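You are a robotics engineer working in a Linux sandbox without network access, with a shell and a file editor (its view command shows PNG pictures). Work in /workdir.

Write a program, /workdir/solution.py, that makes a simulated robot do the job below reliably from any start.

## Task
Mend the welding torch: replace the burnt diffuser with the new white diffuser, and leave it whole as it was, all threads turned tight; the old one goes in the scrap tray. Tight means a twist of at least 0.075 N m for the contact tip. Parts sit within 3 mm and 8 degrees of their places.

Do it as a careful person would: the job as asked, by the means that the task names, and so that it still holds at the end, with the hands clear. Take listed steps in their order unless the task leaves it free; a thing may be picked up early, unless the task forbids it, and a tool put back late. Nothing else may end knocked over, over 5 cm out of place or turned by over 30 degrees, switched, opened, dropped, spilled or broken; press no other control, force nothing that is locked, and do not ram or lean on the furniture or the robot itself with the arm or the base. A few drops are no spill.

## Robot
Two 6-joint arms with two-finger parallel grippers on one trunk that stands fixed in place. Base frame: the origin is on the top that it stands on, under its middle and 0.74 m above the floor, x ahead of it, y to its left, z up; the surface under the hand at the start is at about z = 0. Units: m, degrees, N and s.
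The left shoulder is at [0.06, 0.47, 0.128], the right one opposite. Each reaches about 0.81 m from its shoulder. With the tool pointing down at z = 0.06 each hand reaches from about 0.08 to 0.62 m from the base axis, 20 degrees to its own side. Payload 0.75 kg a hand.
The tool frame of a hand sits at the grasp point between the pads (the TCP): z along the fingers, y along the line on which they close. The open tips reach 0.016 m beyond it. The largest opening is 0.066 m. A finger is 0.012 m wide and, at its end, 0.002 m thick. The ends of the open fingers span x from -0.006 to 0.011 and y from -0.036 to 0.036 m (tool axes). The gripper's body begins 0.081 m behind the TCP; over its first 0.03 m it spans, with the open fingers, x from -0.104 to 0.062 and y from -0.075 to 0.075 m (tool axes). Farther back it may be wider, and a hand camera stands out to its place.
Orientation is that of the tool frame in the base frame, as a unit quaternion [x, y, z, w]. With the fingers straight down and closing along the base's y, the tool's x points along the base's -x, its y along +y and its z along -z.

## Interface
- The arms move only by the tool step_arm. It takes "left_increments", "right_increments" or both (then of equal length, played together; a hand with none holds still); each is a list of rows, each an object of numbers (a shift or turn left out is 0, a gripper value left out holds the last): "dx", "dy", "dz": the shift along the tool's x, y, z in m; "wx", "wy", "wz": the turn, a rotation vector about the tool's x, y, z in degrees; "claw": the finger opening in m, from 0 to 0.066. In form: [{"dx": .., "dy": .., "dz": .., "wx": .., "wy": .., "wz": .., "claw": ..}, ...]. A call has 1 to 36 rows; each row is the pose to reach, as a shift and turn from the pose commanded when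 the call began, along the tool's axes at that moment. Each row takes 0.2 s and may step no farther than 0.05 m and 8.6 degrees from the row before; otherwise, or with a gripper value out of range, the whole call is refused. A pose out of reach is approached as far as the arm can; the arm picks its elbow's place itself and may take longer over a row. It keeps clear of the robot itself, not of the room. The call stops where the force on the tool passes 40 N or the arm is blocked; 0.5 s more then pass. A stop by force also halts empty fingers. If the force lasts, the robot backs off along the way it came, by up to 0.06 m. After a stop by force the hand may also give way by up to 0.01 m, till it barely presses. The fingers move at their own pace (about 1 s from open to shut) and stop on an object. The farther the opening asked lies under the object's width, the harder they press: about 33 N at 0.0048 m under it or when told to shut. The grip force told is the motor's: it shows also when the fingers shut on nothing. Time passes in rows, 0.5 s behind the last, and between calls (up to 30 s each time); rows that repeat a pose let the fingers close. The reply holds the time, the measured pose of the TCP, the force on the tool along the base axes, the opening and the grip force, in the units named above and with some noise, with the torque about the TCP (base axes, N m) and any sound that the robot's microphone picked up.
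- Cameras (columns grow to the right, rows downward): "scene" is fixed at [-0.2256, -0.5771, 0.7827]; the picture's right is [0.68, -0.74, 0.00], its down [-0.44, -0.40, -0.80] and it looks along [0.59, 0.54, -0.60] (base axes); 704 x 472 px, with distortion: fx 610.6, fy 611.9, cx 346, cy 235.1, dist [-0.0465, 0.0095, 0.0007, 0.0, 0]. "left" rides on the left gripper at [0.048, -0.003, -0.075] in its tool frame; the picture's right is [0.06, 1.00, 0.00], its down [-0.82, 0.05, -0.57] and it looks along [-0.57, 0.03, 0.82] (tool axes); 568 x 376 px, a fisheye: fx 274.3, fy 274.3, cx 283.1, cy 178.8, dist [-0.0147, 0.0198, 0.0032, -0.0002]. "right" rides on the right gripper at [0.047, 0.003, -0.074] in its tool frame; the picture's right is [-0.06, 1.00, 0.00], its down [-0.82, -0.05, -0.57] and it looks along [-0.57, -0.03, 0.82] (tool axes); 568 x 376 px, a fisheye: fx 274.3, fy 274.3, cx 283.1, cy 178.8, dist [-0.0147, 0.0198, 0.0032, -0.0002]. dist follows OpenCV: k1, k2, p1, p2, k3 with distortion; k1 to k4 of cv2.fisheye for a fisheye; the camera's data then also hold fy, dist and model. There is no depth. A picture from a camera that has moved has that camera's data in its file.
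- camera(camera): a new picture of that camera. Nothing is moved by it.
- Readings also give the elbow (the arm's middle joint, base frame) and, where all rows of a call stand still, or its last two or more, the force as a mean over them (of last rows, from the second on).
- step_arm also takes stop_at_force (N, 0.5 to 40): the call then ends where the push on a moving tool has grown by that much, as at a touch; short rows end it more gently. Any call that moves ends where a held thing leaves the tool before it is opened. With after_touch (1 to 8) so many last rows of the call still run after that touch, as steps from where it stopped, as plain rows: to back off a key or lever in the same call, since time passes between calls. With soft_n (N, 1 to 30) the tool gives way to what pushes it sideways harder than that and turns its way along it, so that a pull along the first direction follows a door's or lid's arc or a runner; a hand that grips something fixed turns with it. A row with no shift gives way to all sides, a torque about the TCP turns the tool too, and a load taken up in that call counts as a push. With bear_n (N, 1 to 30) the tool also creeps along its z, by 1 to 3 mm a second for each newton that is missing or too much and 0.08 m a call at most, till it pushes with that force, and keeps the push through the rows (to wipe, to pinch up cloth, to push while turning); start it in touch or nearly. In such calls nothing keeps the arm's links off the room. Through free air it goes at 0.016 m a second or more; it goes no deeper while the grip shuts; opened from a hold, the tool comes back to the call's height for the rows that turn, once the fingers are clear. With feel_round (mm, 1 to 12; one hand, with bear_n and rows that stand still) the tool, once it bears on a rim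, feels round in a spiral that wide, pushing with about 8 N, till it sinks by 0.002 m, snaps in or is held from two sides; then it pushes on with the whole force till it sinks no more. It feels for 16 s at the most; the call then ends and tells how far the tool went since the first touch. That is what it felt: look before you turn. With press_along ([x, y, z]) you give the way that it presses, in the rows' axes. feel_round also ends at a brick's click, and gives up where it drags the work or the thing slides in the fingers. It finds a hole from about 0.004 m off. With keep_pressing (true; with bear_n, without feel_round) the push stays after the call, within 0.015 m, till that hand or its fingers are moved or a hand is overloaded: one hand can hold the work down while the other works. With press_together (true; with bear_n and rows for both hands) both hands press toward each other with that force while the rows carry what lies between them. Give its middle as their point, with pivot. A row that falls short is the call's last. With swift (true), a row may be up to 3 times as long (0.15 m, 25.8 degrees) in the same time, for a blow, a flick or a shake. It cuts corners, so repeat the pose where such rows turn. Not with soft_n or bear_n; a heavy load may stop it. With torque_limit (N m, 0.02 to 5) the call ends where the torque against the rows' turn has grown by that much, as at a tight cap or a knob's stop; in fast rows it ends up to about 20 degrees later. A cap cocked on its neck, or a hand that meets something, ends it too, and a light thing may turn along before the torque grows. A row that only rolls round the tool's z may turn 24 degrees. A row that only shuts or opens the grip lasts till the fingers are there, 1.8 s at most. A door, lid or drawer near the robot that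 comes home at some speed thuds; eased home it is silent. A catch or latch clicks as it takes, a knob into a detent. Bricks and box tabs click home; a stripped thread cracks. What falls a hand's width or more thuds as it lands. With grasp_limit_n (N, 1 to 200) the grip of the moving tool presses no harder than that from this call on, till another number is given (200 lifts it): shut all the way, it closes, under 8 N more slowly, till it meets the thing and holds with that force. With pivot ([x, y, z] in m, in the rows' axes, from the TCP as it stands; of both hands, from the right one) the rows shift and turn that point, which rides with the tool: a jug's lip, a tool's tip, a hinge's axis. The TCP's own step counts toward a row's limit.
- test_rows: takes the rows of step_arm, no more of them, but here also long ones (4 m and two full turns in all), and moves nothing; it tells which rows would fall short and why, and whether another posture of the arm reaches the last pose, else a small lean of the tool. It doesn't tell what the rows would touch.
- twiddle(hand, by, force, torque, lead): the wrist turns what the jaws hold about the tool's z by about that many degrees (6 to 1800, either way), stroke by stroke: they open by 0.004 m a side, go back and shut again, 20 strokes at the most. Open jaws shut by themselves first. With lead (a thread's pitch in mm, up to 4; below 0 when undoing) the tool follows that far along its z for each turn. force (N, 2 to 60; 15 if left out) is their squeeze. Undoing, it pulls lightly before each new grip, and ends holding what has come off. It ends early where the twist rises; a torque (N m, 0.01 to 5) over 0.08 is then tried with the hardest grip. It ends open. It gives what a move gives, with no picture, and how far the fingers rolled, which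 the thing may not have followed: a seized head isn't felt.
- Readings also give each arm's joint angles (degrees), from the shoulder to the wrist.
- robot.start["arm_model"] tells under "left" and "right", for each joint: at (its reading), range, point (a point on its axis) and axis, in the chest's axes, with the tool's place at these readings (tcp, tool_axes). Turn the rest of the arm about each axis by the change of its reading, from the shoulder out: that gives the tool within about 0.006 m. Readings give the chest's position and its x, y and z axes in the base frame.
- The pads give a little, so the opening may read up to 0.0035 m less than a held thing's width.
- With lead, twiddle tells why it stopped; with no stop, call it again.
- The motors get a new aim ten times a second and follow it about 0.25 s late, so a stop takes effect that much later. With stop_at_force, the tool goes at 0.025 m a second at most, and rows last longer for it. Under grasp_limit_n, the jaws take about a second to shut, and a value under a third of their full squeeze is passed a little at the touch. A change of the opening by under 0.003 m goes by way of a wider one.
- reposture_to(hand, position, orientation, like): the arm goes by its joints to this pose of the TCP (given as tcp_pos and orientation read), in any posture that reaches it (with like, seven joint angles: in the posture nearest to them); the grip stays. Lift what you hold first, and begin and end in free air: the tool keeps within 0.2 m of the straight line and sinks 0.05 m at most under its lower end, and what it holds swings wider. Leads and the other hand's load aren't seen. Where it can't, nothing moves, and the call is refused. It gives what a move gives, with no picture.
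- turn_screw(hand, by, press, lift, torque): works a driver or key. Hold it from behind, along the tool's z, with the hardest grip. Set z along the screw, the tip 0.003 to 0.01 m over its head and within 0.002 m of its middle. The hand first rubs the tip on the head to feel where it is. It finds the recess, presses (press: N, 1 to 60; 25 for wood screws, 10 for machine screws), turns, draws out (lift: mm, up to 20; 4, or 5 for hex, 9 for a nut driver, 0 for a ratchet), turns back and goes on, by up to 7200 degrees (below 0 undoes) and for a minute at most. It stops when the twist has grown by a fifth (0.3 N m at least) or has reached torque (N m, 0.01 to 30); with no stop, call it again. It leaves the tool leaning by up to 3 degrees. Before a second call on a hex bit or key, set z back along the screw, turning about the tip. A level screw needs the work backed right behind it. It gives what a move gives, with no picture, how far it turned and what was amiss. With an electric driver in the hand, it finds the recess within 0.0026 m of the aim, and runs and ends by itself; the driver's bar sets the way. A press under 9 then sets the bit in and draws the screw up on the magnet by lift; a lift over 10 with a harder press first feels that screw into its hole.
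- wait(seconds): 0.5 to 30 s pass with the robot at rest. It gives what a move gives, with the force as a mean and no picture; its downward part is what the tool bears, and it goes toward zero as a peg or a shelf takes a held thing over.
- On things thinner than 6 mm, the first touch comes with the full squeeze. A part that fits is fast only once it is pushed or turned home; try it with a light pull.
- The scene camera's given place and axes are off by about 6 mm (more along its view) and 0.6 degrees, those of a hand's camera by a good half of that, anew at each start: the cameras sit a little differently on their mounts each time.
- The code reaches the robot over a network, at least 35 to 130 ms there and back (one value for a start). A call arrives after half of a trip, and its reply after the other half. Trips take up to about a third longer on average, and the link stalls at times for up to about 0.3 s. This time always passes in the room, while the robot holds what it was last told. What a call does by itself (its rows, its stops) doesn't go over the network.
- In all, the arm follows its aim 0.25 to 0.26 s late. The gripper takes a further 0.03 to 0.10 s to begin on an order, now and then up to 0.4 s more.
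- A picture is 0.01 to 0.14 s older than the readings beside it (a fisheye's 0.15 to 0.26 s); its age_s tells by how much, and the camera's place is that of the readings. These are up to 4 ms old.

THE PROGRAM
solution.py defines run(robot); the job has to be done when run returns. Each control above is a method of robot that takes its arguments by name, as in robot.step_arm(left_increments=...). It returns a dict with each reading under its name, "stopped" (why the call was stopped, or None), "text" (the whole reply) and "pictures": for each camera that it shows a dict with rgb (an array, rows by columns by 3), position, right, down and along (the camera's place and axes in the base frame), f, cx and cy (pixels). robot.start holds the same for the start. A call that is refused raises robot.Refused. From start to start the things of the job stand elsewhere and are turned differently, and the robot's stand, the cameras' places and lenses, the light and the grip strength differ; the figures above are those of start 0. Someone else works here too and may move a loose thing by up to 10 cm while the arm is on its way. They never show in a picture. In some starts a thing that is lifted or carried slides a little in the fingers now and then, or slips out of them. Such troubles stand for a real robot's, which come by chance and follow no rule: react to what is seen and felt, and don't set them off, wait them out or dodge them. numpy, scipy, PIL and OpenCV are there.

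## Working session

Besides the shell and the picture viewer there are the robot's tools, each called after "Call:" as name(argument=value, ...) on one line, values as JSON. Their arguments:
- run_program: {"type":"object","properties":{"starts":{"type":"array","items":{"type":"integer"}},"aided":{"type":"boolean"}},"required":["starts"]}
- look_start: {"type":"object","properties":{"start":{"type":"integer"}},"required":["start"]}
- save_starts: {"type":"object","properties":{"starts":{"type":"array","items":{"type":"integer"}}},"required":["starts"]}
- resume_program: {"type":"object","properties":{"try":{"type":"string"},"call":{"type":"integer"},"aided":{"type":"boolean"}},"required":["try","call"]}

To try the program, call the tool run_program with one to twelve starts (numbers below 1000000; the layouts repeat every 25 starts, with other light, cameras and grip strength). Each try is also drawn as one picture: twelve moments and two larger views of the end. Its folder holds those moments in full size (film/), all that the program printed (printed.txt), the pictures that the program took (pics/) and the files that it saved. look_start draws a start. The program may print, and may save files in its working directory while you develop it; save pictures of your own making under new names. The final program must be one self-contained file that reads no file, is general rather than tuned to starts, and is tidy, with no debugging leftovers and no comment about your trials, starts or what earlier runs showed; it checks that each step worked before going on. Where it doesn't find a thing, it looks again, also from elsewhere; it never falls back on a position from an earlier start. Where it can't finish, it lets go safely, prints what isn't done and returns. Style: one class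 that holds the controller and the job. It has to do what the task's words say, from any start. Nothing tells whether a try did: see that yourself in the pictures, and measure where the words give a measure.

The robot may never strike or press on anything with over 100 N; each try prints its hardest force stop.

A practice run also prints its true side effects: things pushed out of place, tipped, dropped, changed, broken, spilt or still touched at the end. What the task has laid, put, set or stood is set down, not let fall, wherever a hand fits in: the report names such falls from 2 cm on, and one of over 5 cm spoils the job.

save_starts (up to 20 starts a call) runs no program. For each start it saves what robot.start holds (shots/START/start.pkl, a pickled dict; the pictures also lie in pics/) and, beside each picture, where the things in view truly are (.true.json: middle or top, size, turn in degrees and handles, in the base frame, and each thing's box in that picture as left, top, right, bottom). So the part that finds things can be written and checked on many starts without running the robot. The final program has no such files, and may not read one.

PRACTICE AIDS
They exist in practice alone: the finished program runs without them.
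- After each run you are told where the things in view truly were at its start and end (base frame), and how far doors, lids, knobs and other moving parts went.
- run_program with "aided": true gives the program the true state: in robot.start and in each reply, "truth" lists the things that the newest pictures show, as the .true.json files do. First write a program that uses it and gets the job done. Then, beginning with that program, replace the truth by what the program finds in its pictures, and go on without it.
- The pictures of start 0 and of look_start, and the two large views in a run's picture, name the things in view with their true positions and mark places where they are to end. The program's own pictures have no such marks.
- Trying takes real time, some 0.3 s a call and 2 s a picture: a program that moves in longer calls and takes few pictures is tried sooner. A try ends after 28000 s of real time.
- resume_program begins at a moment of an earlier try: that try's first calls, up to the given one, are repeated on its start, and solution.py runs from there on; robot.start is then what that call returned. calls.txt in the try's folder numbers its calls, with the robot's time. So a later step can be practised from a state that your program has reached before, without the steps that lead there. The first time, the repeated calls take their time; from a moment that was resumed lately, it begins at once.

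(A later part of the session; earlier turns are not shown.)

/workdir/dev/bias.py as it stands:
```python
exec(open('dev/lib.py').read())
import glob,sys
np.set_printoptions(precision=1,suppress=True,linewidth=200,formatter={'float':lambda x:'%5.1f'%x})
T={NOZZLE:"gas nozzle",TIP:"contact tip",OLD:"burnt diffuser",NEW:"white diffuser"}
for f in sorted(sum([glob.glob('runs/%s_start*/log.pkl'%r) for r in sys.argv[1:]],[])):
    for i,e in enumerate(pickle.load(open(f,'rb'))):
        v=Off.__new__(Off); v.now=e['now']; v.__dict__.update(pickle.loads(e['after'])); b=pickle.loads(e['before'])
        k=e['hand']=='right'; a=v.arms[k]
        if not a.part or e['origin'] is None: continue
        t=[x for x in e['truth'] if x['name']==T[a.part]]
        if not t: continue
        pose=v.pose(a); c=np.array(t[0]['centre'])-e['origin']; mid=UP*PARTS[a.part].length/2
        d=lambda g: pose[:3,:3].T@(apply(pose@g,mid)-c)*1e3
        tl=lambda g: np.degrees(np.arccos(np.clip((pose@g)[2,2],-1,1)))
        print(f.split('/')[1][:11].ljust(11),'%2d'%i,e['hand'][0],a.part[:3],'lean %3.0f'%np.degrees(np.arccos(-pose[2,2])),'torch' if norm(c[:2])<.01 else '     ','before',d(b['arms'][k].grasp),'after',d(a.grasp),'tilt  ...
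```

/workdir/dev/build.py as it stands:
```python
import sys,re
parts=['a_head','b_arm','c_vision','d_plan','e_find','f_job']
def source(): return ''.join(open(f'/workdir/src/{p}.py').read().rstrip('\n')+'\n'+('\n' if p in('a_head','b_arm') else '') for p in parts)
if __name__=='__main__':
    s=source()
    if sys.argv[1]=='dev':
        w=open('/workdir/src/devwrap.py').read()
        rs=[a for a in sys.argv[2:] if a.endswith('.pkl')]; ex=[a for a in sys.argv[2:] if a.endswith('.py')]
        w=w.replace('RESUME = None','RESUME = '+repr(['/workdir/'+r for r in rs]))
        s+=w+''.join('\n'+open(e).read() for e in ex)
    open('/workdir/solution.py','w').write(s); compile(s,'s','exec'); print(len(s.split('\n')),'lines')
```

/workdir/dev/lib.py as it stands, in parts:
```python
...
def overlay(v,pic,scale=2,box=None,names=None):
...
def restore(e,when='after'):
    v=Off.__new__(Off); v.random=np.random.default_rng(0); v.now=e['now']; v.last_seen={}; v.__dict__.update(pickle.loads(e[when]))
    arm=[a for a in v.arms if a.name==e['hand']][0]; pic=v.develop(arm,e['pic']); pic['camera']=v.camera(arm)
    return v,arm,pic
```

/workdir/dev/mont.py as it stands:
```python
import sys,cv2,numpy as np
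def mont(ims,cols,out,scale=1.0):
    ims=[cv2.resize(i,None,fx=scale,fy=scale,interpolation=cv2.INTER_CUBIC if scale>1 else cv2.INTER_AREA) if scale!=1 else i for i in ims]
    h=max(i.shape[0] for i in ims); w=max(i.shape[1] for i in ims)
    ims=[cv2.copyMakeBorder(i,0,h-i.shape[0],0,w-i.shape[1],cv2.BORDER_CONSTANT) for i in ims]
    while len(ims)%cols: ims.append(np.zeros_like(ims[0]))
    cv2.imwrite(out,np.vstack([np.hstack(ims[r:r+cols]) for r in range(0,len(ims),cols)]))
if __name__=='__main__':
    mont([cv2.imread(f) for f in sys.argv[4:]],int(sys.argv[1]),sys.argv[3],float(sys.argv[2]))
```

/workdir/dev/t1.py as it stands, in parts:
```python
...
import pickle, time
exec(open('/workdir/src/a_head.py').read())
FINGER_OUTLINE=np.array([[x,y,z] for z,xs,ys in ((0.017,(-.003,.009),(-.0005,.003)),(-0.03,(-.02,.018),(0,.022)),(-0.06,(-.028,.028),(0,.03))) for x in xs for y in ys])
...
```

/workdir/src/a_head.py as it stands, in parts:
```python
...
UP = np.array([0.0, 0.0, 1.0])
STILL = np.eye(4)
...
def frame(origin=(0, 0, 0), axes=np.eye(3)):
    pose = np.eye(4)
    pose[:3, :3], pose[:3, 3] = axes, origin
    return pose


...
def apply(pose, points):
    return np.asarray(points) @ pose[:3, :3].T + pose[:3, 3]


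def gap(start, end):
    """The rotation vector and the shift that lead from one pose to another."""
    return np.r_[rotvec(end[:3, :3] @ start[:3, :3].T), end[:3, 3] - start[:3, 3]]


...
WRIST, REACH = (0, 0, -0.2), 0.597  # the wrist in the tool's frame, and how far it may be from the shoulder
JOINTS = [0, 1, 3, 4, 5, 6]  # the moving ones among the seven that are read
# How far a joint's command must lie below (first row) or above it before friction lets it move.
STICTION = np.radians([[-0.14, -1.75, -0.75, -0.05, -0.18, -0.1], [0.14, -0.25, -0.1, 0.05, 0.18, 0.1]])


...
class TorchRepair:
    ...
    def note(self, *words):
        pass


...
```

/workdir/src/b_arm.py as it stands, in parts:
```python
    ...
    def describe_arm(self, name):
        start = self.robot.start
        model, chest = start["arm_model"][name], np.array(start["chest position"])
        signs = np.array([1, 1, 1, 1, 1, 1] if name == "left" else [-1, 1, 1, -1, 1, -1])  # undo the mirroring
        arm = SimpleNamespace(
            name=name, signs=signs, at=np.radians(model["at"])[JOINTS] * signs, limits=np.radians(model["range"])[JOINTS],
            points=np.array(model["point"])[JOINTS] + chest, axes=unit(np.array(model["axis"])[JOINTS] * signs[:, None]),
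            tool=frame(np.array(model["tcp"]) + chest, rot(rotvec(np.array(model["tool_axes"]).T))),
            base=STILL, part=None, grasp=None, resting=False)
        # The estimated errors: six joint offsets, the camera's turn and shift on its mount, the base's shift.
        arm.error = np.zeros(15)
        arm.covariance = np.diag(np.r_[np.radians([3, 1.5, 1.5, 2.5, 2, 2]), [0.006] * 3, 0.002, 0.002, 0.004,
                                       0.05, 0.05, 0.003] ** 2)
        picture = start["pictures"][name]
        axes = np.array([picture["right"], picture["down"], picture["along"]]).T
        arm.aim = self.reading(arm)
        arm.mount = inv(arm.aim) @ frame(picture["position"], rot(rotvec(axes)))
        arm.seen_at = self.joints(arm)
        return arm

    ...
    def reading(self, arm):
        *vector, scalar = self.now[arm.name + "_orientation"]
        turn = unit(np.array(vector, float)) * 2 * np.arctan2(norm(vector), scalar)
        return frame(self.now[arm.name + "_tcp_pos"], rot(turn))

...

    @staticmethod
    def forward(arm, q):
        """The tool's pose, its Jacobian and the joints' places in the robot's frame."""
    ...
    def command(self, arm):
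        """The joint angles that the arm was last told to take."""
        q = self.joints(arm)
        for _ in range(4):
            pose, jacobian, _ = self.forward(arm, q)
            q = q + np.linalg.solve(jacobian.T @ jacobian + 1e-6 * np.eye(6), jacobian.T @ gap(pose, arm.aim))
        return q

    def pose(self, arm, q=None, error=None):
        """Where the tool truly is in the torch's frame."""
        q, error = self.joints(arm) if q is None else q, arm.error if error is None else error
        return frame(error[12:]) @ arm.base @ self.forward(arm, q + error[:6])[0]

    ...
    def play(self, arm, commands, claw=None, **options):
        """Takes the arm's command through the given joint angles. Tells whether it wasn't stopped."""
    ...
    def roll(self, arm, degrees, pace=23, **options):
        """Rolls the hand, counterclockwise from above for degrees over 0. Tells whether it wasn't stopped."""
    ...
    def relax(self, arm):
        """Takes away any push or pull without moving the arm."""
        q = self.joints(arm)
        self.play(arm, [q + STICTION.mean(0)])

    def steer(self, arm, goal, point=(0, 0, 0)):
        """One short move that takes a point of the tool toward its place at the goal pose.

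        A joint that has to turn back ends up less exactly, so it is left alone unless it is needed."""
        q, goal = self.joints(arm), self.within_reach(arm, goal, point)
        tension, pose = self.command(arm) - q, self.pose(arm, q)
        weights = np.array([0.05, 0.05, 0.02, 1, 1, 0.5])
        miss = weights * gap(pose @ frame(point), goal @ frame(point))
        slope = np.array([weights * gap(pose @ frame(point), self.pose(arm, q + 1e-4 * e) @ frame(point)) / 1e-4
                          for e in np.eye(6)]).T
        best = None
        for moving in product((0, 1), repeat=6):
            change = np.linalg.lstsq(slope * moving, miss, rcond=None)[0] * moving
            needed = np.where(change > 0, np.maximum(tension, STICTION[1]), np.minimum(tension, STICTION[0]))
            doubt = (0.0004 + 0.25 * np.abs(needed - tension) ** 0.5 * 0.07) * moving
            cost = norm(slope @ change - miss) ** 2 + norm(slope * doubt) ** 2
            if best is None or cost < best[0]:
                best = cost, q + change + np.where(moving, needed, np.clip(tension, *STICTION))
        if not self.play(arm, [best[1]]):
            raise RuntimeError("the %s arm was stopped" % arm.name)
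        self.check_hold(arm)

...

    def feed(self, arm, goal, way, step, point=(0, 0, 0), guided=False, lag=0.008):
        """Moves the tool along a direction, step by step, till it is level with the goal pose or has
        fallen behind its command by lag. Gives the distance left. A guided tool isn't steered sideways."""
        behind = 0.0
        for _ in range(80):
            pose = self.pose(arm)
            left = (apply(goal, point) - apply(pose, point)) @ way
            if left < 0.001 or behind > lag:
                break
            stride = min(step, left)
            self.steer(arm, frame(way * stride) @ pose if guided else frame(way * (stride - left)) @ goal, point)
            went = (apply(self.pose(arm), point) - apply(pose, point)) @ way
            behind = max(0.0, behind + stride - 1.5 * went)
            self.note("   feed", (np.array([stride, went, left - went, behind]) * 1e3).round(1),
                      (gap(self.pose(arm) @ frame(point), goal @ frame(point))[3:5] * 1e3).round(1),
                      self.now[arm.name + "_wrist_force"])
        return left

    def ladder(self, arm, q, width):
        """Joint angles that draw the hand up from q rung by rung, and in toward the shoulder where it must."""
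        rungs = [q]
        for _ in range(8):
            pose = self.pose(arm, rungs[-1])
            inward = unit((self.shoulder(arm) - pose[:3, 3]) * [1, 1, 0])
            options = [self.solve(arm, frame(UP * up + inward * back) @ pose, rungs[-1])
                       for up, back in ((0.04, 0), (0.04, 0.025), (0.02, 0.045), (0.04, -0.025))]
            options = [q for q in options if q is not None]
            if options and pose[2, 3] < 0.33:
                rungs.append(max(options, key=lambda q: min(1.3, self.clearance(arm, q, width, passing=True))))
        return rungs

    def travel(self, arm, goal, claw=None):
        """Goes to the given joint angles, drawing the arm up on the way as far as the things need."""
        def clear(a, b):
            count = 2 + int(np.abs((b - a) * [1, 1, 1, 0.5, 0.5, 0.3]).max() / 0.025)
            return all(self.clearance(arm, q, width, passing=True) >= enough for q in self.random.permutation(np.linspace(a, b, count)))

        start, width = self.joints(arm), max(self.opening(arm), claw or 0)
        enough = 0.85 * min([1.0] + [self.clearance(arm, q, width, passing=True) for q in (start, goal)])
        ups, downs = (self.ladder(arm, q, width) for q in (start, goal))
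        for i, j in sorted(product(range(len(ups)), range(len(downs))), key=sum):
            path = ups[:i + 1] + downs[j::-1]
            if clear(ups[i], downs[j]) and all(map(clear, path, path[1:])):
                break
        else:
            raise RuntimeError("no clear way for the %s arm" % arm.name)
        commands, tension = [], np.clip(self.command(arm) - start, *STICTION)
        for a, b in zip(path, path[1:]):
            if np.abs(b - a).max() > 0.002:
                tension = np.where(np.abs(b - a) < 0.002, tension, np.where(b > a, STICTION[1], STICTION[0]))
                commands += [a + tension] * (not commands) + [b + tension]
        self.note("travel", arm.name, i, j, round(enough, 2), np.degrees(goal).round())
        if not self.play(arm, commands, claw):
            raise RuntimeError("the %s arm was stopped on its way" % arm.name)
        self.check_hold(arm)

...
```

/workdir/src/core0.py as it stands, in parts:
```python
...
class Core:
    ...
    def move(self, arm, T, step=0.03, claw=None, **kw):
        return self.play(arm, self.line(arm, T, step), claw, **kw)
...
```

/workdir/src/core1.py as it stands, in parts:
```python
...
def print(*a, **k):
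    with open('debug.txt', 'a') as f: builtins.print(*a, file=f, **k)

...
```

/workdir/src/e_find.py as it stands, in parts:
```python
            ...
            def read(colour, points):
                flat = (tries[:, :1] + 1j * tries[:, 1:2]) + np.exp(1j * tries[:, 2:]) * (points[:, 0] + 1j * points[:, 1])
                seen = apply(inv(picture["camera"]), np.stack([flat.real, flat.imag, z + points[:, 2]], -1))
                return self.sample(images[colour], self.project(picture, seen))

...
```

```bash
cd /workdir; grep -v "settle\|search\|refine" runs/013_start12/debug.txt | cut -c1-190 | sed -n 20,110p
```

```text
[10 14s] locate new diffuser 19 44 [-0.   0.   3.3] [2.2 1.6 0. ]
[10 14s] locate new diffuser 23 41 [-0.  -0.  20.9] [-1.9  0.4 -0. ]
[10 14s] locate new diffuser 11 20 [0.  0.  1.6] [ 1.1 -1.4 -0. ]
[10 14s] locate new diffuser 16 40 [ 0.  -0.   3.6] [2.2 0.6 0. ]
[10 14s] spotted new diffuser 0.89 [78.5 55.  -0. ] [-0.  0.  1.]
[10 14s] travel left 0 0 0.85 [  42.   30.   38.    3.  115. -138.]
[13 23s] LOOK 2 left True tcp [ 40.4  40.8 275.9] err [ 2.5  0.1 -0.4 -2.9 -1.7  0.3]
[13 23s] travel left 0 0 0.85 [-12. -33. 114.   3. 101. -10.]
[14 29s] travel right 0 0 0.85 [-74.  17.  54.   2.  89. -76.]
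[17 35s] LOOK 3 right True tcp [-155.9  -96.3  309.2] err [ 2.4  0.1 -0.2  1.9 -1.  -1.4]
[17 35s] travel right 0 0 0.85 [-58.  25.  38.  -4.  98. 122.]
[20 43s] LOOK 4 right True tcp [ -38.4 -121.   316.8] err [ 2.   0.2 -0.3  2.  -0.9 -2. ]
[20 43s] travel right 0 0 0.85 [-67.  37.  32.  -1.  92. -65.]
[23 50s] LOOK 5 right True tcp [-80.  -37.7 253.3] err [ 1.5  0.4 -0.5  2.2 -0.8 -2.4]
[23 50s] travel right 0 0 0.85 [-58.  19.  66.  -4.  66. 123.]
[26 57s] LOOK 6 right True tcp [-23.6 -89.8 237.9] err [ 1.7  0.4 -0.4  2.2 -1.  -2.4]
[26 57s] MARK surveyed call 26 cpu 7
[26 57s] carry new diffuser left 0 0.05 [118.  13.   0.]
[26 57s] travel right 0 0 0.85 [  8. -33. 114.  -2. 100.  12.]
[27 65s] travel left 0 0 0.85 [38. 33. 75.  3. 74. 23.]
[30 70s] LOOK 7 left True tcp [79.6 54.5 55.6] err [ 2.6  0.  -0.1 -2.8 -1.9  0.4]
[30 70s] locate new diffuser 62 78 [-0. -0.  0.] [-1.1 -0.4  0.1]
[30 70s] locate new diffuser 2 18 [-0. -0. -0.] [ 0.4 -2.   0. ]
[30 70s] locate new diffuser 0 5 [ 0. -0. -0.] [-9.1 -4.5  0.2]
[30 70s] locate new diffuser 0 7 [ 0. -0.  0.] [-2.  -8.9 -0. ]
[30 70s] locate new diffuser 25 71 [  0.   -0.  -11.4] [-2.8 -2.4 -0. ]
[30 70s] locate new diffuser 0 7 [ 0.  -0.   0.5] [1.3 2.3 0. ]
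[30 70s] locate new diffuser 1 28 [-0.  -0.   0.4] [0.5 0.1 0. ]
[30 70s] locate new diffuser 0 7 [0. 0. 0.] [0. 0. 0.]
[30 70s] spotted new diffuser 0.75 [78.3 55.5  0.1] [-0.  0.  1.]
[31 72s]    feed [12.  11.2 21.8  0. ] [-0.9  1.6] [0.7, -1.3, 3.1]
[32 72s]    feed [12.  12.   9.8  0. ] [0.6 0.1] [0.4, 0.8, 2.2]
[33 73s]    feed [ 9.8 10.8 -1.   0. ] [ 0.8 -0.4] [1.6, -0.5, 3.1]
[40 79s] grip new diffuser 0.0179
[41 80s]    feed [10.   2.5 37.5  6.3] [ 1.6 -1.3] [7.6, -5.8, -2.6]
[42 80s]    feed [10.   9.3 28.3  2.4] [ 0.2 -0.5] [6.4, -4.5, -2.4]
[43 81s]    feed [10.   9.8 18.5  0. ] [-0.2 -0.5] [0.0, -1.0, -4.8]
[44 82s]    feed [10.  10.2  8.2  0. ] [0.3 0.8] [0.9, -0.2, -4.0]
[45 83s]    feed [ 8.2  9.2 -1.   0. ] [0.2 0.6] [2.7, -2.3, -3.5]
[45 83s] travel left 0 0 0.8 [ 39.  46.  52.   3.  84. -11.]
[48 86s] locate new diffuser 48 68 [ 0.1 -1.4  0. ] [-0.1  0.1  1.3]
[48 86s] LOOK 8 left True tcp [121.3  11.   54.7] err [ 2.4 -0.2  0.1 -2.9 -2.   0.3]
[48 86s]       TRUE new diffuser [117.  12.  43.] tilt 0 yaw 161.0 | mine-true (array([ 3.3,  0.5, -0.7]), 1.4)
[50 88s]    feed [12.  11.3 17.3  0. ] [-0.3  0.9] [-0.4, -0.2, 2.0]
[51 88s]    feed [12.  13.   4.2  0. ] [ 0.7 -0.1] [1.2, -0.6, 2.9]
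[52 89s]    feed [ 4.2  8.  -3.8  0. ] [ 1.4 -0.8] [-5.9, 4.8, 1.5]
[53 90s]    feed [3.  2.5 4.7 0. ] [-0.7  0. ] [-7.0, 5.2, 1.7]
[54 91s]    feed [3.  0.  4.7 3. ] [-1.8  1.4] [-7.8, 5.7, 3.3]
[55 92s]    feed [3.  0.1 4.6 5.8] [-1.9  1.4] [-2.9, 2.6, 8.5]
[58 94s]    feed [15.  12.1 21.4  0. ] [-0.  -0.1] [-6.0, 5.0, -1.5]
[59 95s]    feed [15.   5.6 15.8  6.6] [ 1.5 -1.7] [1.6, -0.2, -3.8]
[60 96s]    feed [15.  16.9 -1.1  0. ] [-0.6  0.4] [6.1, -5.4, -1.6]
[60 96s] MARK nozzle call 60 cpu 11
[60 96s] carry nozzle left 0 0.03 [-121.  -28.    0.]
[60 96s] travel left 1 1 0.85 [ 49.  27.  46.   3. 108.  -1.]
[63 101s] LOOK 9 left True tcp [ -3.6  -1.4 249.6] err [ 2.6 -0.4  0.1 -2.9 -1.6  0.3]
[68 105s]    feed [12.  19.7 74.4  0. ] [-0.8  0.9] [8.3, -8.9, 4.7]
[69 106s]    feed [12.  11.  63.3  0. ] [ 1.2 -0.7] [7.6, -9.2, 4.0]
[70 106s]    feed [12.  12.5 50.9  0. ] [ 0.2 -0.3] [5.7, -6.6, 3.7]
[71 107s]    feed [12.   9.1 41.7  0. ] [-0.2  0.1] [3.2, -4.7, 2.5]
[72 108s]    feed [12.  15.8 25.9  0. ] [ 0.7 -1.3] [6.1, -6.0, 3.2]
[73 109s]    feed [12.  10.  15.9  0. ] [ 0.  -0.4] [4.1, -4.3, 4.0]
[74 110s]    feed [12.  11.7  4.2  0. ] [-0.  -0.1] [4.3, -3.6, 2.0]
[75 110s]    feed [4.2 3.2 1.  0. ] [-0.1 -0.1] [2.9, -3.3, 3.0]
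[76 111s]    feed [ 1.  2. -1.  0.] [-0.  -0.5] [2.7, -2.5, 0.6]
[78 112s] LOOK 10 left True tcp [  0.6   0.1 153.4] err [ 2.6 -0.5  0.2 -2.9 -1.7  0.4]
[80 114s] grip nozzle 0.0257
[81 115s]    feed [10.   7.6 88.4  0. ] [ 0.5 -0.9] [-2.7, 3.7, -9.1]
[82 115s]   TEXT step_arm None ['heard: pop']
[82 116s]    feed [10.   9.4 78.9  0. ] [ 0.1 -0.2] [-2.1, 1.6, -5.5]
[83 117s]    feed [10.   8.3 70.6  0. ] [-0.2  0.1] [0.9, 0.7, -5.3]
[84 118s]    feed [10.   9.  61.6  0. ] [-0.4 -0.4] [0.1, -0.3, -5.6]
[85 118s]    feed [10.  10.3 51.3  0. ] [ 0.1 -0.5] [-1.9, 2.9, -4.5]
[86 119s]    feed [10.  11.2 40.1  0. ] [ 0.3 -0.1] [-2.3, 2.9, -3.9]
[87 120s]    feed [10.   8.3 31.7  0. ] [0.2 0.5] [-2.6, 2.2, -5.0]
[88 121s]    feed [10.  11.9 19.8  0. ] [ 1.  -0.2] [-2.2, 3.5, -6.1]
[89 122s]    feed [10.   8.1 11.7  0. ] [-0.  -0.7] [-7.8, 8.5, -5.8]
[90 122s]    feed [10.   9.9  1.8  0. ] [-0.5 -0.4] [-7.5, 8.0, -6.3]
[91 123s]    feed [1.8 1.7 0.1 0. ] [0.1 0.2] [-7.5, 9.0, -7.6]
[91 123s] travel left 1 0 0.84 [64. 18. 89.  3. 75.  3.]
[94 127s] locate nozzle 45 132 [-0.5 10.4  0. ] [-2.6  0.1 -0.6]
[94 127s] LOOK 11 left True tcp [-124.5  -29.6  106.6] err [ 3.1 -0.3  0.3 -2.9 -1.8  0.7]
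[94 127s]       TRUE nozzle [-125.  -28.   77.] tilt 1 yaw -105.0 | mine-true (array([-0.1, -0.5, 20.9]), 0.8)
[96 129s]    feed [12.   9.7 45.6  0. ] [-2.5 -0.1] [2.5, -5.0, 0.0]
[97 130s]    feed [12.  12.2 33.4  0. ] [-1.4 -0.8] [-0.1, -1.7, 3.4]
[98 131s]    feed [12.   0.3 33.  11.5] [-1.7  3.9] [1.1, -1.6, 20.9]
[99 131s]    feed [12.   0.1 32.9 23.3] [-1.8  5. ] [1.6, -0.6, 33.1]
[100 132s]    feed [ 3.   0.6 43.3  2.1] [0.2 1.5] [-3.8, 7.8, 20.0]
[101 133s]    feed [ 3.   0.1 43.2  5. ] [0.2 1.2] [-3.3, 6.3, 23.8]
[101 133s] trouble something is under the nozzle
[103 134s]    feed [15.   8.7 51.3  1.9] [ 0.1 -0.5] [1.1, -0.7, -5.2]
```

```bash
cd /workdir; python3 dev/bias.py 011 012 013 | cut -c1-170
```

```text
Traceback (most recent call last):
  File "/workdir/dev/bias.py", line 12, in <module>
    pose=v.pose(a); c=np.array(t[0]['centre'])-e['origin']; mid=UP*PARTS[a.part].length/2
  File "<string>", line 265, in pose
  File "<string>", line 249, in joints
AttributeError: 'types.SimpleNamespace' object has no attribute 'signs'
```

```bash
cd /workdir; cat > /tmp/v1.py <<'EOF'
exec(open('dev/lib.py').read())
L=pickle.load(open('runs/013_start12/log.pkl','rb'))
ims=[]
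for i in (10,11,12,13):
    if i<len(L):
        v,arm,pic=restore(L[i]); ims.append(overlay(v,pic,1))
cv2.imwrite('/tmp/a.png',np.vstack([np.hstack(ims[:2]),np.hstack(ims[2:4])]) if len(ims)==4 else np.hstack(ims))
EOF
python3 /tmp/v1.py; grep "TRUE noz\|locate noz\|trouble\|LOOK" runs/013_start12/debug.txt | cut -c1-170 | tail -32; python3 dev/bias.py 013 | cut -c1-170
```

```text
[7 11s] LOOK 0 left False tcp [248.7  98.9 333.8] err [0. 0. 0. 0. 0. 0.]
[7 11s]       TRUE nozzle [  0.   0. 145.] tilt 0 yaw -90.0 | mine-true None
[10 14s] LOOK 1 left True tcp [-33.6  34.3 272.8] err [ 2.2  0.3 -1.3 -3.  -1.2 -0.2]
[13 23s] LOOK 2 left True tcp [ 40.4  40.8 275.9] err [ 2.5  0.1 -0.4 -2.9 -1.7  0.3]
[17 35s] LOOK 3 right True tcp [-155.9  -96.3  309.2] err [ 2.4  0.1 -0.2  1.9 -1.  -1.4]
[20 43s] LOOK 4 right True tcp [ -38.4 -121.   316.8] err [ 2.   0.2 -0.3  2.  -0.9 -2. ]
[23 50s] LOOK 5 right True tcp [-80.  -37.7 253.3] err [ 1.5  0.4 -0.5  2.2 -0.8 -2.4]
[26 57s] LOOK 6 right True tcp [-23.6 -89.8 237.9] err [ 1.7  0.4 -0.4  2.2 -1.  -2.4]
[30 70s] LOOK 7 left True tcp [79.6 54.5 55.6] err [ 2.6  0.  -0.1 -2.8 -1.9  0.4]
[48 86s] LOOK 8 left True tcp [121.3  11.   54.7] err [ 2.4 -0.2  0.1 -2.9 -2.   0.3]
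[63 101s] LOOK 9 left True tcp [ -3.6  -1.4 249.6] err [ 2.6 -0.4  0.1 -2.9 -1.6  0.3]
[78 112s] LOOK 10 left True tcp [  0.6   0.1 153.4] err [ 2.6 -0.5  0.2 -2.9 -1.7  0.4]
[94 127s] locate nozzle 45 132 [-0.5 10.4  0. ] [-2.6  0.1 -0.6]
[94 127s] LOOK 11 left True tcp [-124.5  -29.6  106.6] err [ 3.1 -0.3  0.3 -2.9 -1.8  0.7]
[94 127s]       TRUE nozzle [-125.  -28.   77.] tilt 1 yaw -105.0 | mine-true (array([-0.1, -0.5, 20.9]), 0.8)
[101 133s] trouble something is under the nozzle
[110 140s] locate nozzle 40 116 [-0.   6.8  0. ] [-3.4 -0.  -0.3]
[110 140s] LOOK 12 left True tcp [-120.7  -28.1  109. ] err [ 3.2 -0.2  0.3 -2.9 -1.8  0.8]
[110 140s]       TRUE nozzle [-121.  -26.   62.] tilt 1 yaw -105.0 | mine-true (array([-0.2, -1.1, 38.3]), 0.3)
[115 144s] trouble something is under the nozzle
[124 151s] locate nozzle 46 115 [ 0.2  8.3 -0. ] [-3.4  0.   0.5]
[124 151s] LOOK 13 left True tcp [-118.9  -31.1  108.4] err [ 3.2 -0.2  0.3 -3.  -1.8  0.8]
[124 151s]       TRUE nozzle [-119.  -29.   59.] tilt 2 yaw -105.0 | mine-true (array([-0.5, -1.1, 40.7]), 0.2)
[132 158s] trouble something is under the nozzle
[141 165s] locate nozzle 37 117 [-0.7  7.8  0. ] [-3.2 -0.2  0.2]
[141 165s] LOOK 14 left True tcp [-119.5  -28.5  111.5] err [ 3.3 -0.2  0.2 -3.  -1.8  0.8]
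[141 165s]       TRUE nozzle [-119.  -26.   63.] tilt 2 yaw -104.0 | mine-true (array([-1. , -1.5, 39.8]), 0.2)
[146 169s] trouble something is under the nozzle
[155 177s] locate nozzle 48 118 [-0.1  7.2 -0. ] [-2.3  0.  -0. ]
[155 177s] LOOK 15 left True tcp [-121.   -29.3  111. ] err [ 3.3 -0.2  0.2 -3.  -1.8  0.8]
[155 177s]       TRUE nozzle [-121.  -26.   62.] tilt 4 yaw -105.0 | mine-true (array([-0.6, -2.4, 40.3]), 0.1)
[160 181s] trouble something is under the nozzle
013_start12  8 l new lean   1       before [ -1.5   2.7  -0.6] after [ -1.7   2.8   0.8] tilt 0.1 1.4 true 0
013_start12 11 l noz lean   1       before [ -0.2  -0.5 -20.9] after [ -0.2  -0.5 -20.9] tilt 0.8 0.8 true 1
013_start12 12 l noz lean   0       before [ -1.0  -0.8 -38.3] after [ -1.0  -0.8 -38.3] tilt 0.3 0.3 true 1
013_start12 13 l noz lean   0       before [ -0.9  -1.1 -40.7] after [ -0.9  -1.1 -40.7] tilt 0.2 0.2 true 2
013_start12 14 l noz lean   1       before [ -1.1  -1.8 -39.8] after [ -1.1  -1.8 -39.8] tilt 0.2 0.2 true 2
013_start12 15 l noz lean   1       before [ -2.1  -2.0 -40.3] after [ -2.1  -2.0 -40.3] tilt 0.1 0.1 true 4
013_start13 16 r noz lean  14       before [  0.4   1.0  -0.6] after [  0.1   1.0   0.0] tilt 1.0 0.7 true 1
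013_start13 21 l old lean  43       before [  0.5  -0.3   0.8] after [  0.5  -0.3  -0.8] tilt 0.2 0.2 true 0
013_start13 23 l new lean   0 torch before [ -1.1   0.3   0.3] after [ -1.3   0.5   1.0] tilt 1.1 0.6 true 1
013_start13 24 l new lean   1 torch before [ -1.5  -0.2   1.7] after [ -1.5  -0.2   1.8] tilt 0.7 0.9 true 1
013_start13 25 r tip lean   1 torch before [  1.1   0.2  -1.1] after [  0.3   0.2  -1.3] tilt 0.3 0.7 true 1
013_start13 26 r tip lean   1 torch before [  0.7  -0.1  -1.0] after [  2.7  -0.1  -1.4] tilt 0.5 4.8 true 1
013_start13 27 r tip lean   5 torch before [  2.7   0.3  -1.4] after [  3.4   0.4  -1.8] tilt 1.0 1.7 true 5
013_start13 28 r tip lean   6 torch before [  4.2   0.5  -1.7] after [  4.5   0.5  -1.9] tilt 0.6 0.8 true 6
013_start13 29 r tip lean   7 torch before [  4.4  -0.3  -2.5] after [  4.4  -0.3  -2.5] tilt 0.2 0.2 true 6
013_start13 30 r tip lean   7 torch before [  4.4   0.4  -2.5] after [  1.3   0.4  -1.5] tilt 0.2 6.3 true 7
013_start3   8 l noz lean  16       before [  0.4  -1.1  -1.2] after [  0.8  -1.1  -0.5] tilt 0.3 0.5 true 0
013_start3  13 r old lean  26       before [  1.0  -1.2   0.2] after [  0.9  -1.3  -0.2] tilt 0.1 2.1 true 0
013_start3  15 r new lean  33 torch before [  0.4  -0.4   0.8] after [  0.7  -0.5   0.4] tilt 0.3 0.4 true 0
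013_start3  16 r new lean  33 torch before [  0.7   0.1   0.2] after [  0.7   0.1   0.1] tilt 0.4 0.7 true 0
013_start3  17 l tip lean   1 torch before [  1.2  -0.4  -0.9] after [  0.1  -0.4  -1.4] tilt 0.3 0.9 true 1
013_start3  18 l tip lean   1 torch before [  1.1   0.2  -1.1] after [  1.1   0.2  -1.1] tilt 0.1 0.1 true 1
013_start9   8 l noz lean  15       before [  0.9  -1.7  -1.3] after [  1.1  -1.7  -1.1] tilt 0.3 0.7 true 1
013_start9  13 r old lean   1       before [  1.7  11.9  -0.5] after [  5.0  11.7  -0.9] tilt 0.1 2.4 true 2
013_start9  15 r new lean  32 torch before [ -0.7  -0.1  -0.3] after [  0.0  -0.1  -1.9] tilt 0.2 1.0 true 0
013_start9  16 r new lean  31 torch before [  0.6  -0.1  -1.8] after [  0.9  -0.3  -2.2] tilt 0.2 0.1 true 1
013_start9  17 r new lean  31       before [ -1.8  -1.0   2.6] after [ -2.3  -0.9   2.7] tilt 0.5 8.4 true 10
013_start9  18 r new lean  39       before [ -0.4   1.1  -0.5] after [ -0.1   1.1  -0.7] tilt 0.7 0.9 true 2
013_start9  20 r new lean  14 torch before [  0.1   0.3   0.4] after [  0.1   0.3   0.4] tilt 0.7 0.7 true 1
013_start9  21 r new lean  15 torch before [ -0.2   0.8   0.6] after [ -0.2   0.8   0.6] tilt 0.6 0.6 true 1
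013_start9  22 l tip lean   4 torch before [  1.1  -0.1  -0.9] after [  1.0  -0.1  -1.9] tilt 3.3 3.1 true 3
013_start9  23 l tip lean   1 torch before [  1.2   0.0  -1.7] after [  4.1  -0.1  -3.0] tilt 0.8 4.6 true 1
013_start9  24 l tip lean   4 torch before [  4.2  -0.4  -3.3] after [  4.2  -0.4  -3.3] tilt 0.5 0.5 true 4
013_start9  25 l tip lean   4 torch before [  4.3  -0.4  -3.8] after [  4.3  -0.4  -3.8] tilt 0.4 0.4 true 5
013_start9  26 l tip lean   3 torch before [  3.7   0.2  -2.7] after [  3.7   0.2  -2.7] tilt 0.7 0.7 true 4
013_start9  27 l tip lean   4 torch before [  4.0  -0.6  -3.6] after [  4.0  -0.6  -3.6] tilt 0.6 0.6 true 4
013_start9  28 l tip lean   4 torch before [  4.3   0.2  -3.0] after [  4.3   0.2  -3.0] tilt 0.3 0.3 true 4
013_start9  29 l tip lean   5 torch before [  4.1  -0.4  -3.6] after [  2.1  -0.5  -3.9] tilt 5.2 5.1 true 5
013_start9  30 l tip lean   1 torch before [  1.9  -0.2  -3.2] after [  2.5  -0.1  -2.5] tilt 0.7 0.5 true 0
013_start9  31 l tip lean   1 torch before [  1.8   0.5  -3.3] after [  1.8   0.5  -3.3] tilt 0.8 0.8 true 1
013_start9  32 l tip lean   1 torch before [  1.4  -0.2  -2.5] after [  1.4  -0.2  -2.5] tilt 0.8 0.8 true 1
013_start9  33 l tip lean   2 torch before [  1.9   0.2  -3.3] after [  5.7   0.1  -4.1] tilt 0.9 6.6 true 1
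013_start9  34 l tip lean   4 torch before [  5.9   0.0  -3.9] after [  5.9   0.0  -3.9] tilt 0.5 0.5 true 6
013_start9  35 l tip lean   4 torch before [  5.0  -0.0  -3.9] after [  1.8  -0.0  -3.6] tilt 1.4 6.4 true 5
013_start9  36 l tip lean   4 torch before [  1.6  -0.2  -3.3] after [  1.2  -0.1  -2.5] tilt 1.8 1.2 true 1
013_start9  37 l tip lean   3 torch before [  1.4  -0.1  -2.4] after [  2.5   0.0  -2.3] tilt 0.8 1.1 true 0
013_start9  38 l tip lean   2 torch before [  2.0   0.1  -2.4] after [  2.0   0.1  -2.4] tilt 0.2 0.2 true 1
013_start9  39 l tip lean   1 torch before [  2.0   0.0  -2.4] after [  1.2  -0.1  -2.1] tilt 0.5 1.3 true 1
```

View /tmp/a.png

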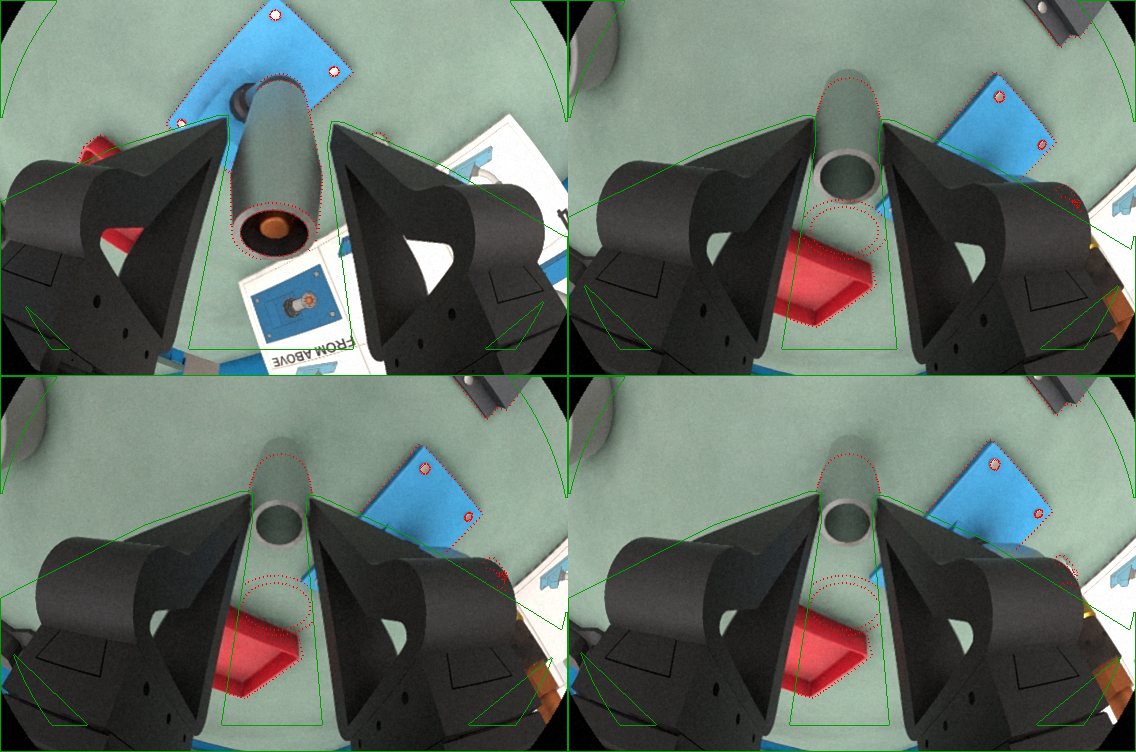

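```bash
cd /workdir; cp -r src src_v1; python3 - <<'EOF'
import re
a=open('src/a_head.py').read()
a=a.replace('''# How far a joint's command must lie below (first row) or above it before friction lets it move.
STICTION = np.radians([[-0.14, -1.75, -0.75, -0.05, -0.18, -0.1], [0.14, -0.25, -0.1, 0.05, 0.18, 0.1]])
''','')
open('src/a_head.py','w').write(a)
b=open('src/b_arm.py').read()
b=b.replace('''base=STILL, part=None, grasp=None, resting=False)''','''base=STILL, tied=False, part=None, grasp=None, resting=False)''')
b=b.replace('''    @staticmethod
    def forward(arm, q):''','''    def upthrust(self, arm):
        """The upward force on the tool, the joints' friction included."""
        return self.now.get(arm.name + "_mean force", self.now[arm.name + "_wrist_force"])[2]

    def twist(self, arm):
        """The torque with which the tool is held back from a clockwise roll."""
        return -self.reading(arm)[:3, 2] @ self.now[arm.name + "_wrist_torque"]

    @staticmethod
    def forward(arm, q):''')
b=b.replace('''    def pose(self, arm, q=None, error=None):''','''    def stiction(self, arm, q):
        """How far each joint's command must lie below (first row) or above it before friction lets it move."""
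        outreach = norm((self.forward(arm, q)[2][4] - arm.points[1])[:2])
        return np.radians([[-0.14, -0.85 - 3.5 * outreach, -0.65, -0.06, -0.2, -0.1],
                           [0.14, 0.05 - 0.8 * outreach, -0.02, 0.06, 0.12, 0.1]])

    def pose(self, arm, q=None, error=None):''')
b=b.replace("self.play(arm, [q + STICTION.mean(0)])","self.play(arm, [q + self.stiction(arm, q).mean(0)])")
b=b.replace("tension, pose = self.command(arm) - q, self.pose(arm, q)","tension, pose, band = self.command(arm) - q, self.pose(arm, q), self.stiction(arm, q)")
b=b.replace("np.maximum(tension, STICTION[1]), np.minimum(tension, STICTION[0]))","np.maximum(tension, band[1]), np.minimum(tension, band[0]))")
b=b.replace("np.where(moving, needed, np.clip(tension, *STICTION))","np.where(moving, needed, band.mean(0))")
b=b.replace("if not self.play(arm, [best[1]]):","if not self.play(arm, [best[1]] * 3):")
i=b.index("    def feed(");j=b.index("    def ladder(")
b=b[:i]+'''    def feed(self, arm, goal, step, point=(0, 0, 0), force=None, guided=False):
        """Moves the tool up or down, step by step, till it is level with the goal pose or is held back
        with the given force. Gives the distance left. A guided tool isn't steered sideways."""
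        way = np.sign(step)
        for _ in range(80):
            pose = self.pose(arm)
            left = (apply(goal, point) - apply(pose, point))[2] * way
            if left < 0.001:
                break
            stride = min(abs(step), left) * way
            self.steer(arm, frame(UP * stride) @ pose if guided else frame(UP * (stride - left * way)) @ goal, point)
            went = (apply(self.pose(arm), point) - apply(pose, point))[2]
            self.note("   feed", (np.array([stride, went, left - went * way]) * 1e3).round(1),
                      (gap(self.pose(arm) @ frame(point), goal @ frame(point))[3:5] * 1e3).round(1),
                      self.now.get(arm.name + "_mean force"))
            if went / stride < 0.6 and -way * self.upthrust(arm) > (force or (PULL if way > 0 else TOUCH)):
                return left - went * way
        return left

'''+b[j:]
b=b.replace('''commands, tension = [], np.clip(self.command(arm) - start, *STICTION)''','''commands, tension = [], np.clip(self.command(arm) - start, *self.stiction(arm, start))''')
b=b.replace('''                tension = np.where(np.abs(b - a) < 0.002, tension, np.where(b > a, STICTION[1], STICTION[0]))
                commands += [a + tension] * (not commands) + [b + tension]
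''','''                low, high = self.stiction(arm, b)
                tension = np.where(np.abs(b - a) < 0.002, tension, np.where(b > a, high, low))
                commands += [a + tension] * (not commands) + [b + tension]
''')
open('src/b_arm.py','w').write(b)
a=open('src/a_head.py').read()
a=a.replace('''JOINTS = [0, 1, 3, 4, 5, 6]  # the moving ones among the seven that are read
''','''JOINTS = [0, 1, 3, 4, 5, 6]  # the moving ones among the seven that are read
TOUCH, PULL = 9.5, 14  # the forces, downward and upward, that are more than the joints' friction
''')
open('src/a_head.py','w').write(a)
EOF
grep -n "STICTION" src/*.py dev/mock.py; python3 - <<'EOF'
import pickle
L=pickle.load(open('/workdir/runs/021_start13/log.pkl','rb')) 
print(len(L))
EOF
grep -h -i "mean" runs/021_start13/debug.txt | head -3 | cut -c1-400; cat dev/e14.py
```

```text
dev/mock.py:30:        v=s.v; q=np.clip(a.q,u-STICTION[1],u-STICTION[0]); a.u=u
0
def go_on(self):
    arm = self.turner
    data = []
    def rec(tag, q0, u0):
        data.append(dict(tag=tag, q0=q0, u0=u0, q=self.joints(arm), u=self.command(arm), f=self.now[arm.name + "_wrist_force"], fm=self.now.get(arm.name + "_mean force"), t=self.now["time_s"]))
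    rnd = np.random.default_rng(1)
    for place in ((0.0, -0.08, 0.24), (-0.08, -0.22, 0.1), (0.12, -0.08, 0.12)):
        q = self.solve(arm, tool(place, 40))
        if q is None: self.note("none", place); continue
        self.go(arm, q)
        for mode in ("1", "1+2", "3", "3+1"):
            for k in range(14):
                q0, u0 = self.joints(arm), self.command(arm)
                sign = np.where(rnd.random(6) < 0.5, 1, -1) if k % 2 == 0 else sign
                if k % 2 == 0: sign = np.where(np.abs(q0 - q) > 0.03, np.sign(q - q0), sign)
                edge = np.radians(np.where(sign > 0, [0.2, -0.24, 0.15, 0.05, 0.2, 0.1], [-0.2, -2.3, -0.75, -0.05, -0.35, -0.1]))
                u = q0 + edge + sign * np.radians(rnd.uniform(0.2, 1.2, 6))
                n, still = int(mode[0]), int(mode[2:] or 0)
                TorchRepair.play(self, arm, list(np.linspace(u0, u, n + 1)[1:]) + [u] * still); rec(mode, q0, u0)
                q0 = self.joints(arm)
                self.now = self.robot.wait(seconds=1.0); rec("wait" + mode, q0, u)
    pickle.dump(data, open("steps.pkl", "wb"))
Dev.go_on = go_on
```

```bash
cd /workdir; sed -i 's/q=np.clip(a.q,u-STICTION\[1\],u-STICTION\[0\])/B=v.stiction(a,a.q); q=np.clip(a.q,u-B[1],u-B[0])/' dev/mock.py; cat > /tmp/v1.py <<'EOF'
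exec(open('dev/lib.py').read())
ims=[]
for run,i in (('013_start13',25),('013_start13',26),('013_start3',17),('013_start3',18),('013_start9',22),('013_start9',23)):
    L=pickle.load(open(f'runs/{run}/log.pkl','rb'))
    v,arm,pic=restore(L[i],'after'); g=pickle.loads(L[i]['before'])['arms'][arm.name=='right'].grasp; arm.grasp=g
    ims.append(overlay(v,pic,4,(235,95,335,215)))
cv2.imwrite('/tmp/a.png',np.vstack([np.hstack(ims[:3]),np.hstack(ims[3:])]))
EOF
python3 /tmp/v1.py
```

```text
(no output)
```

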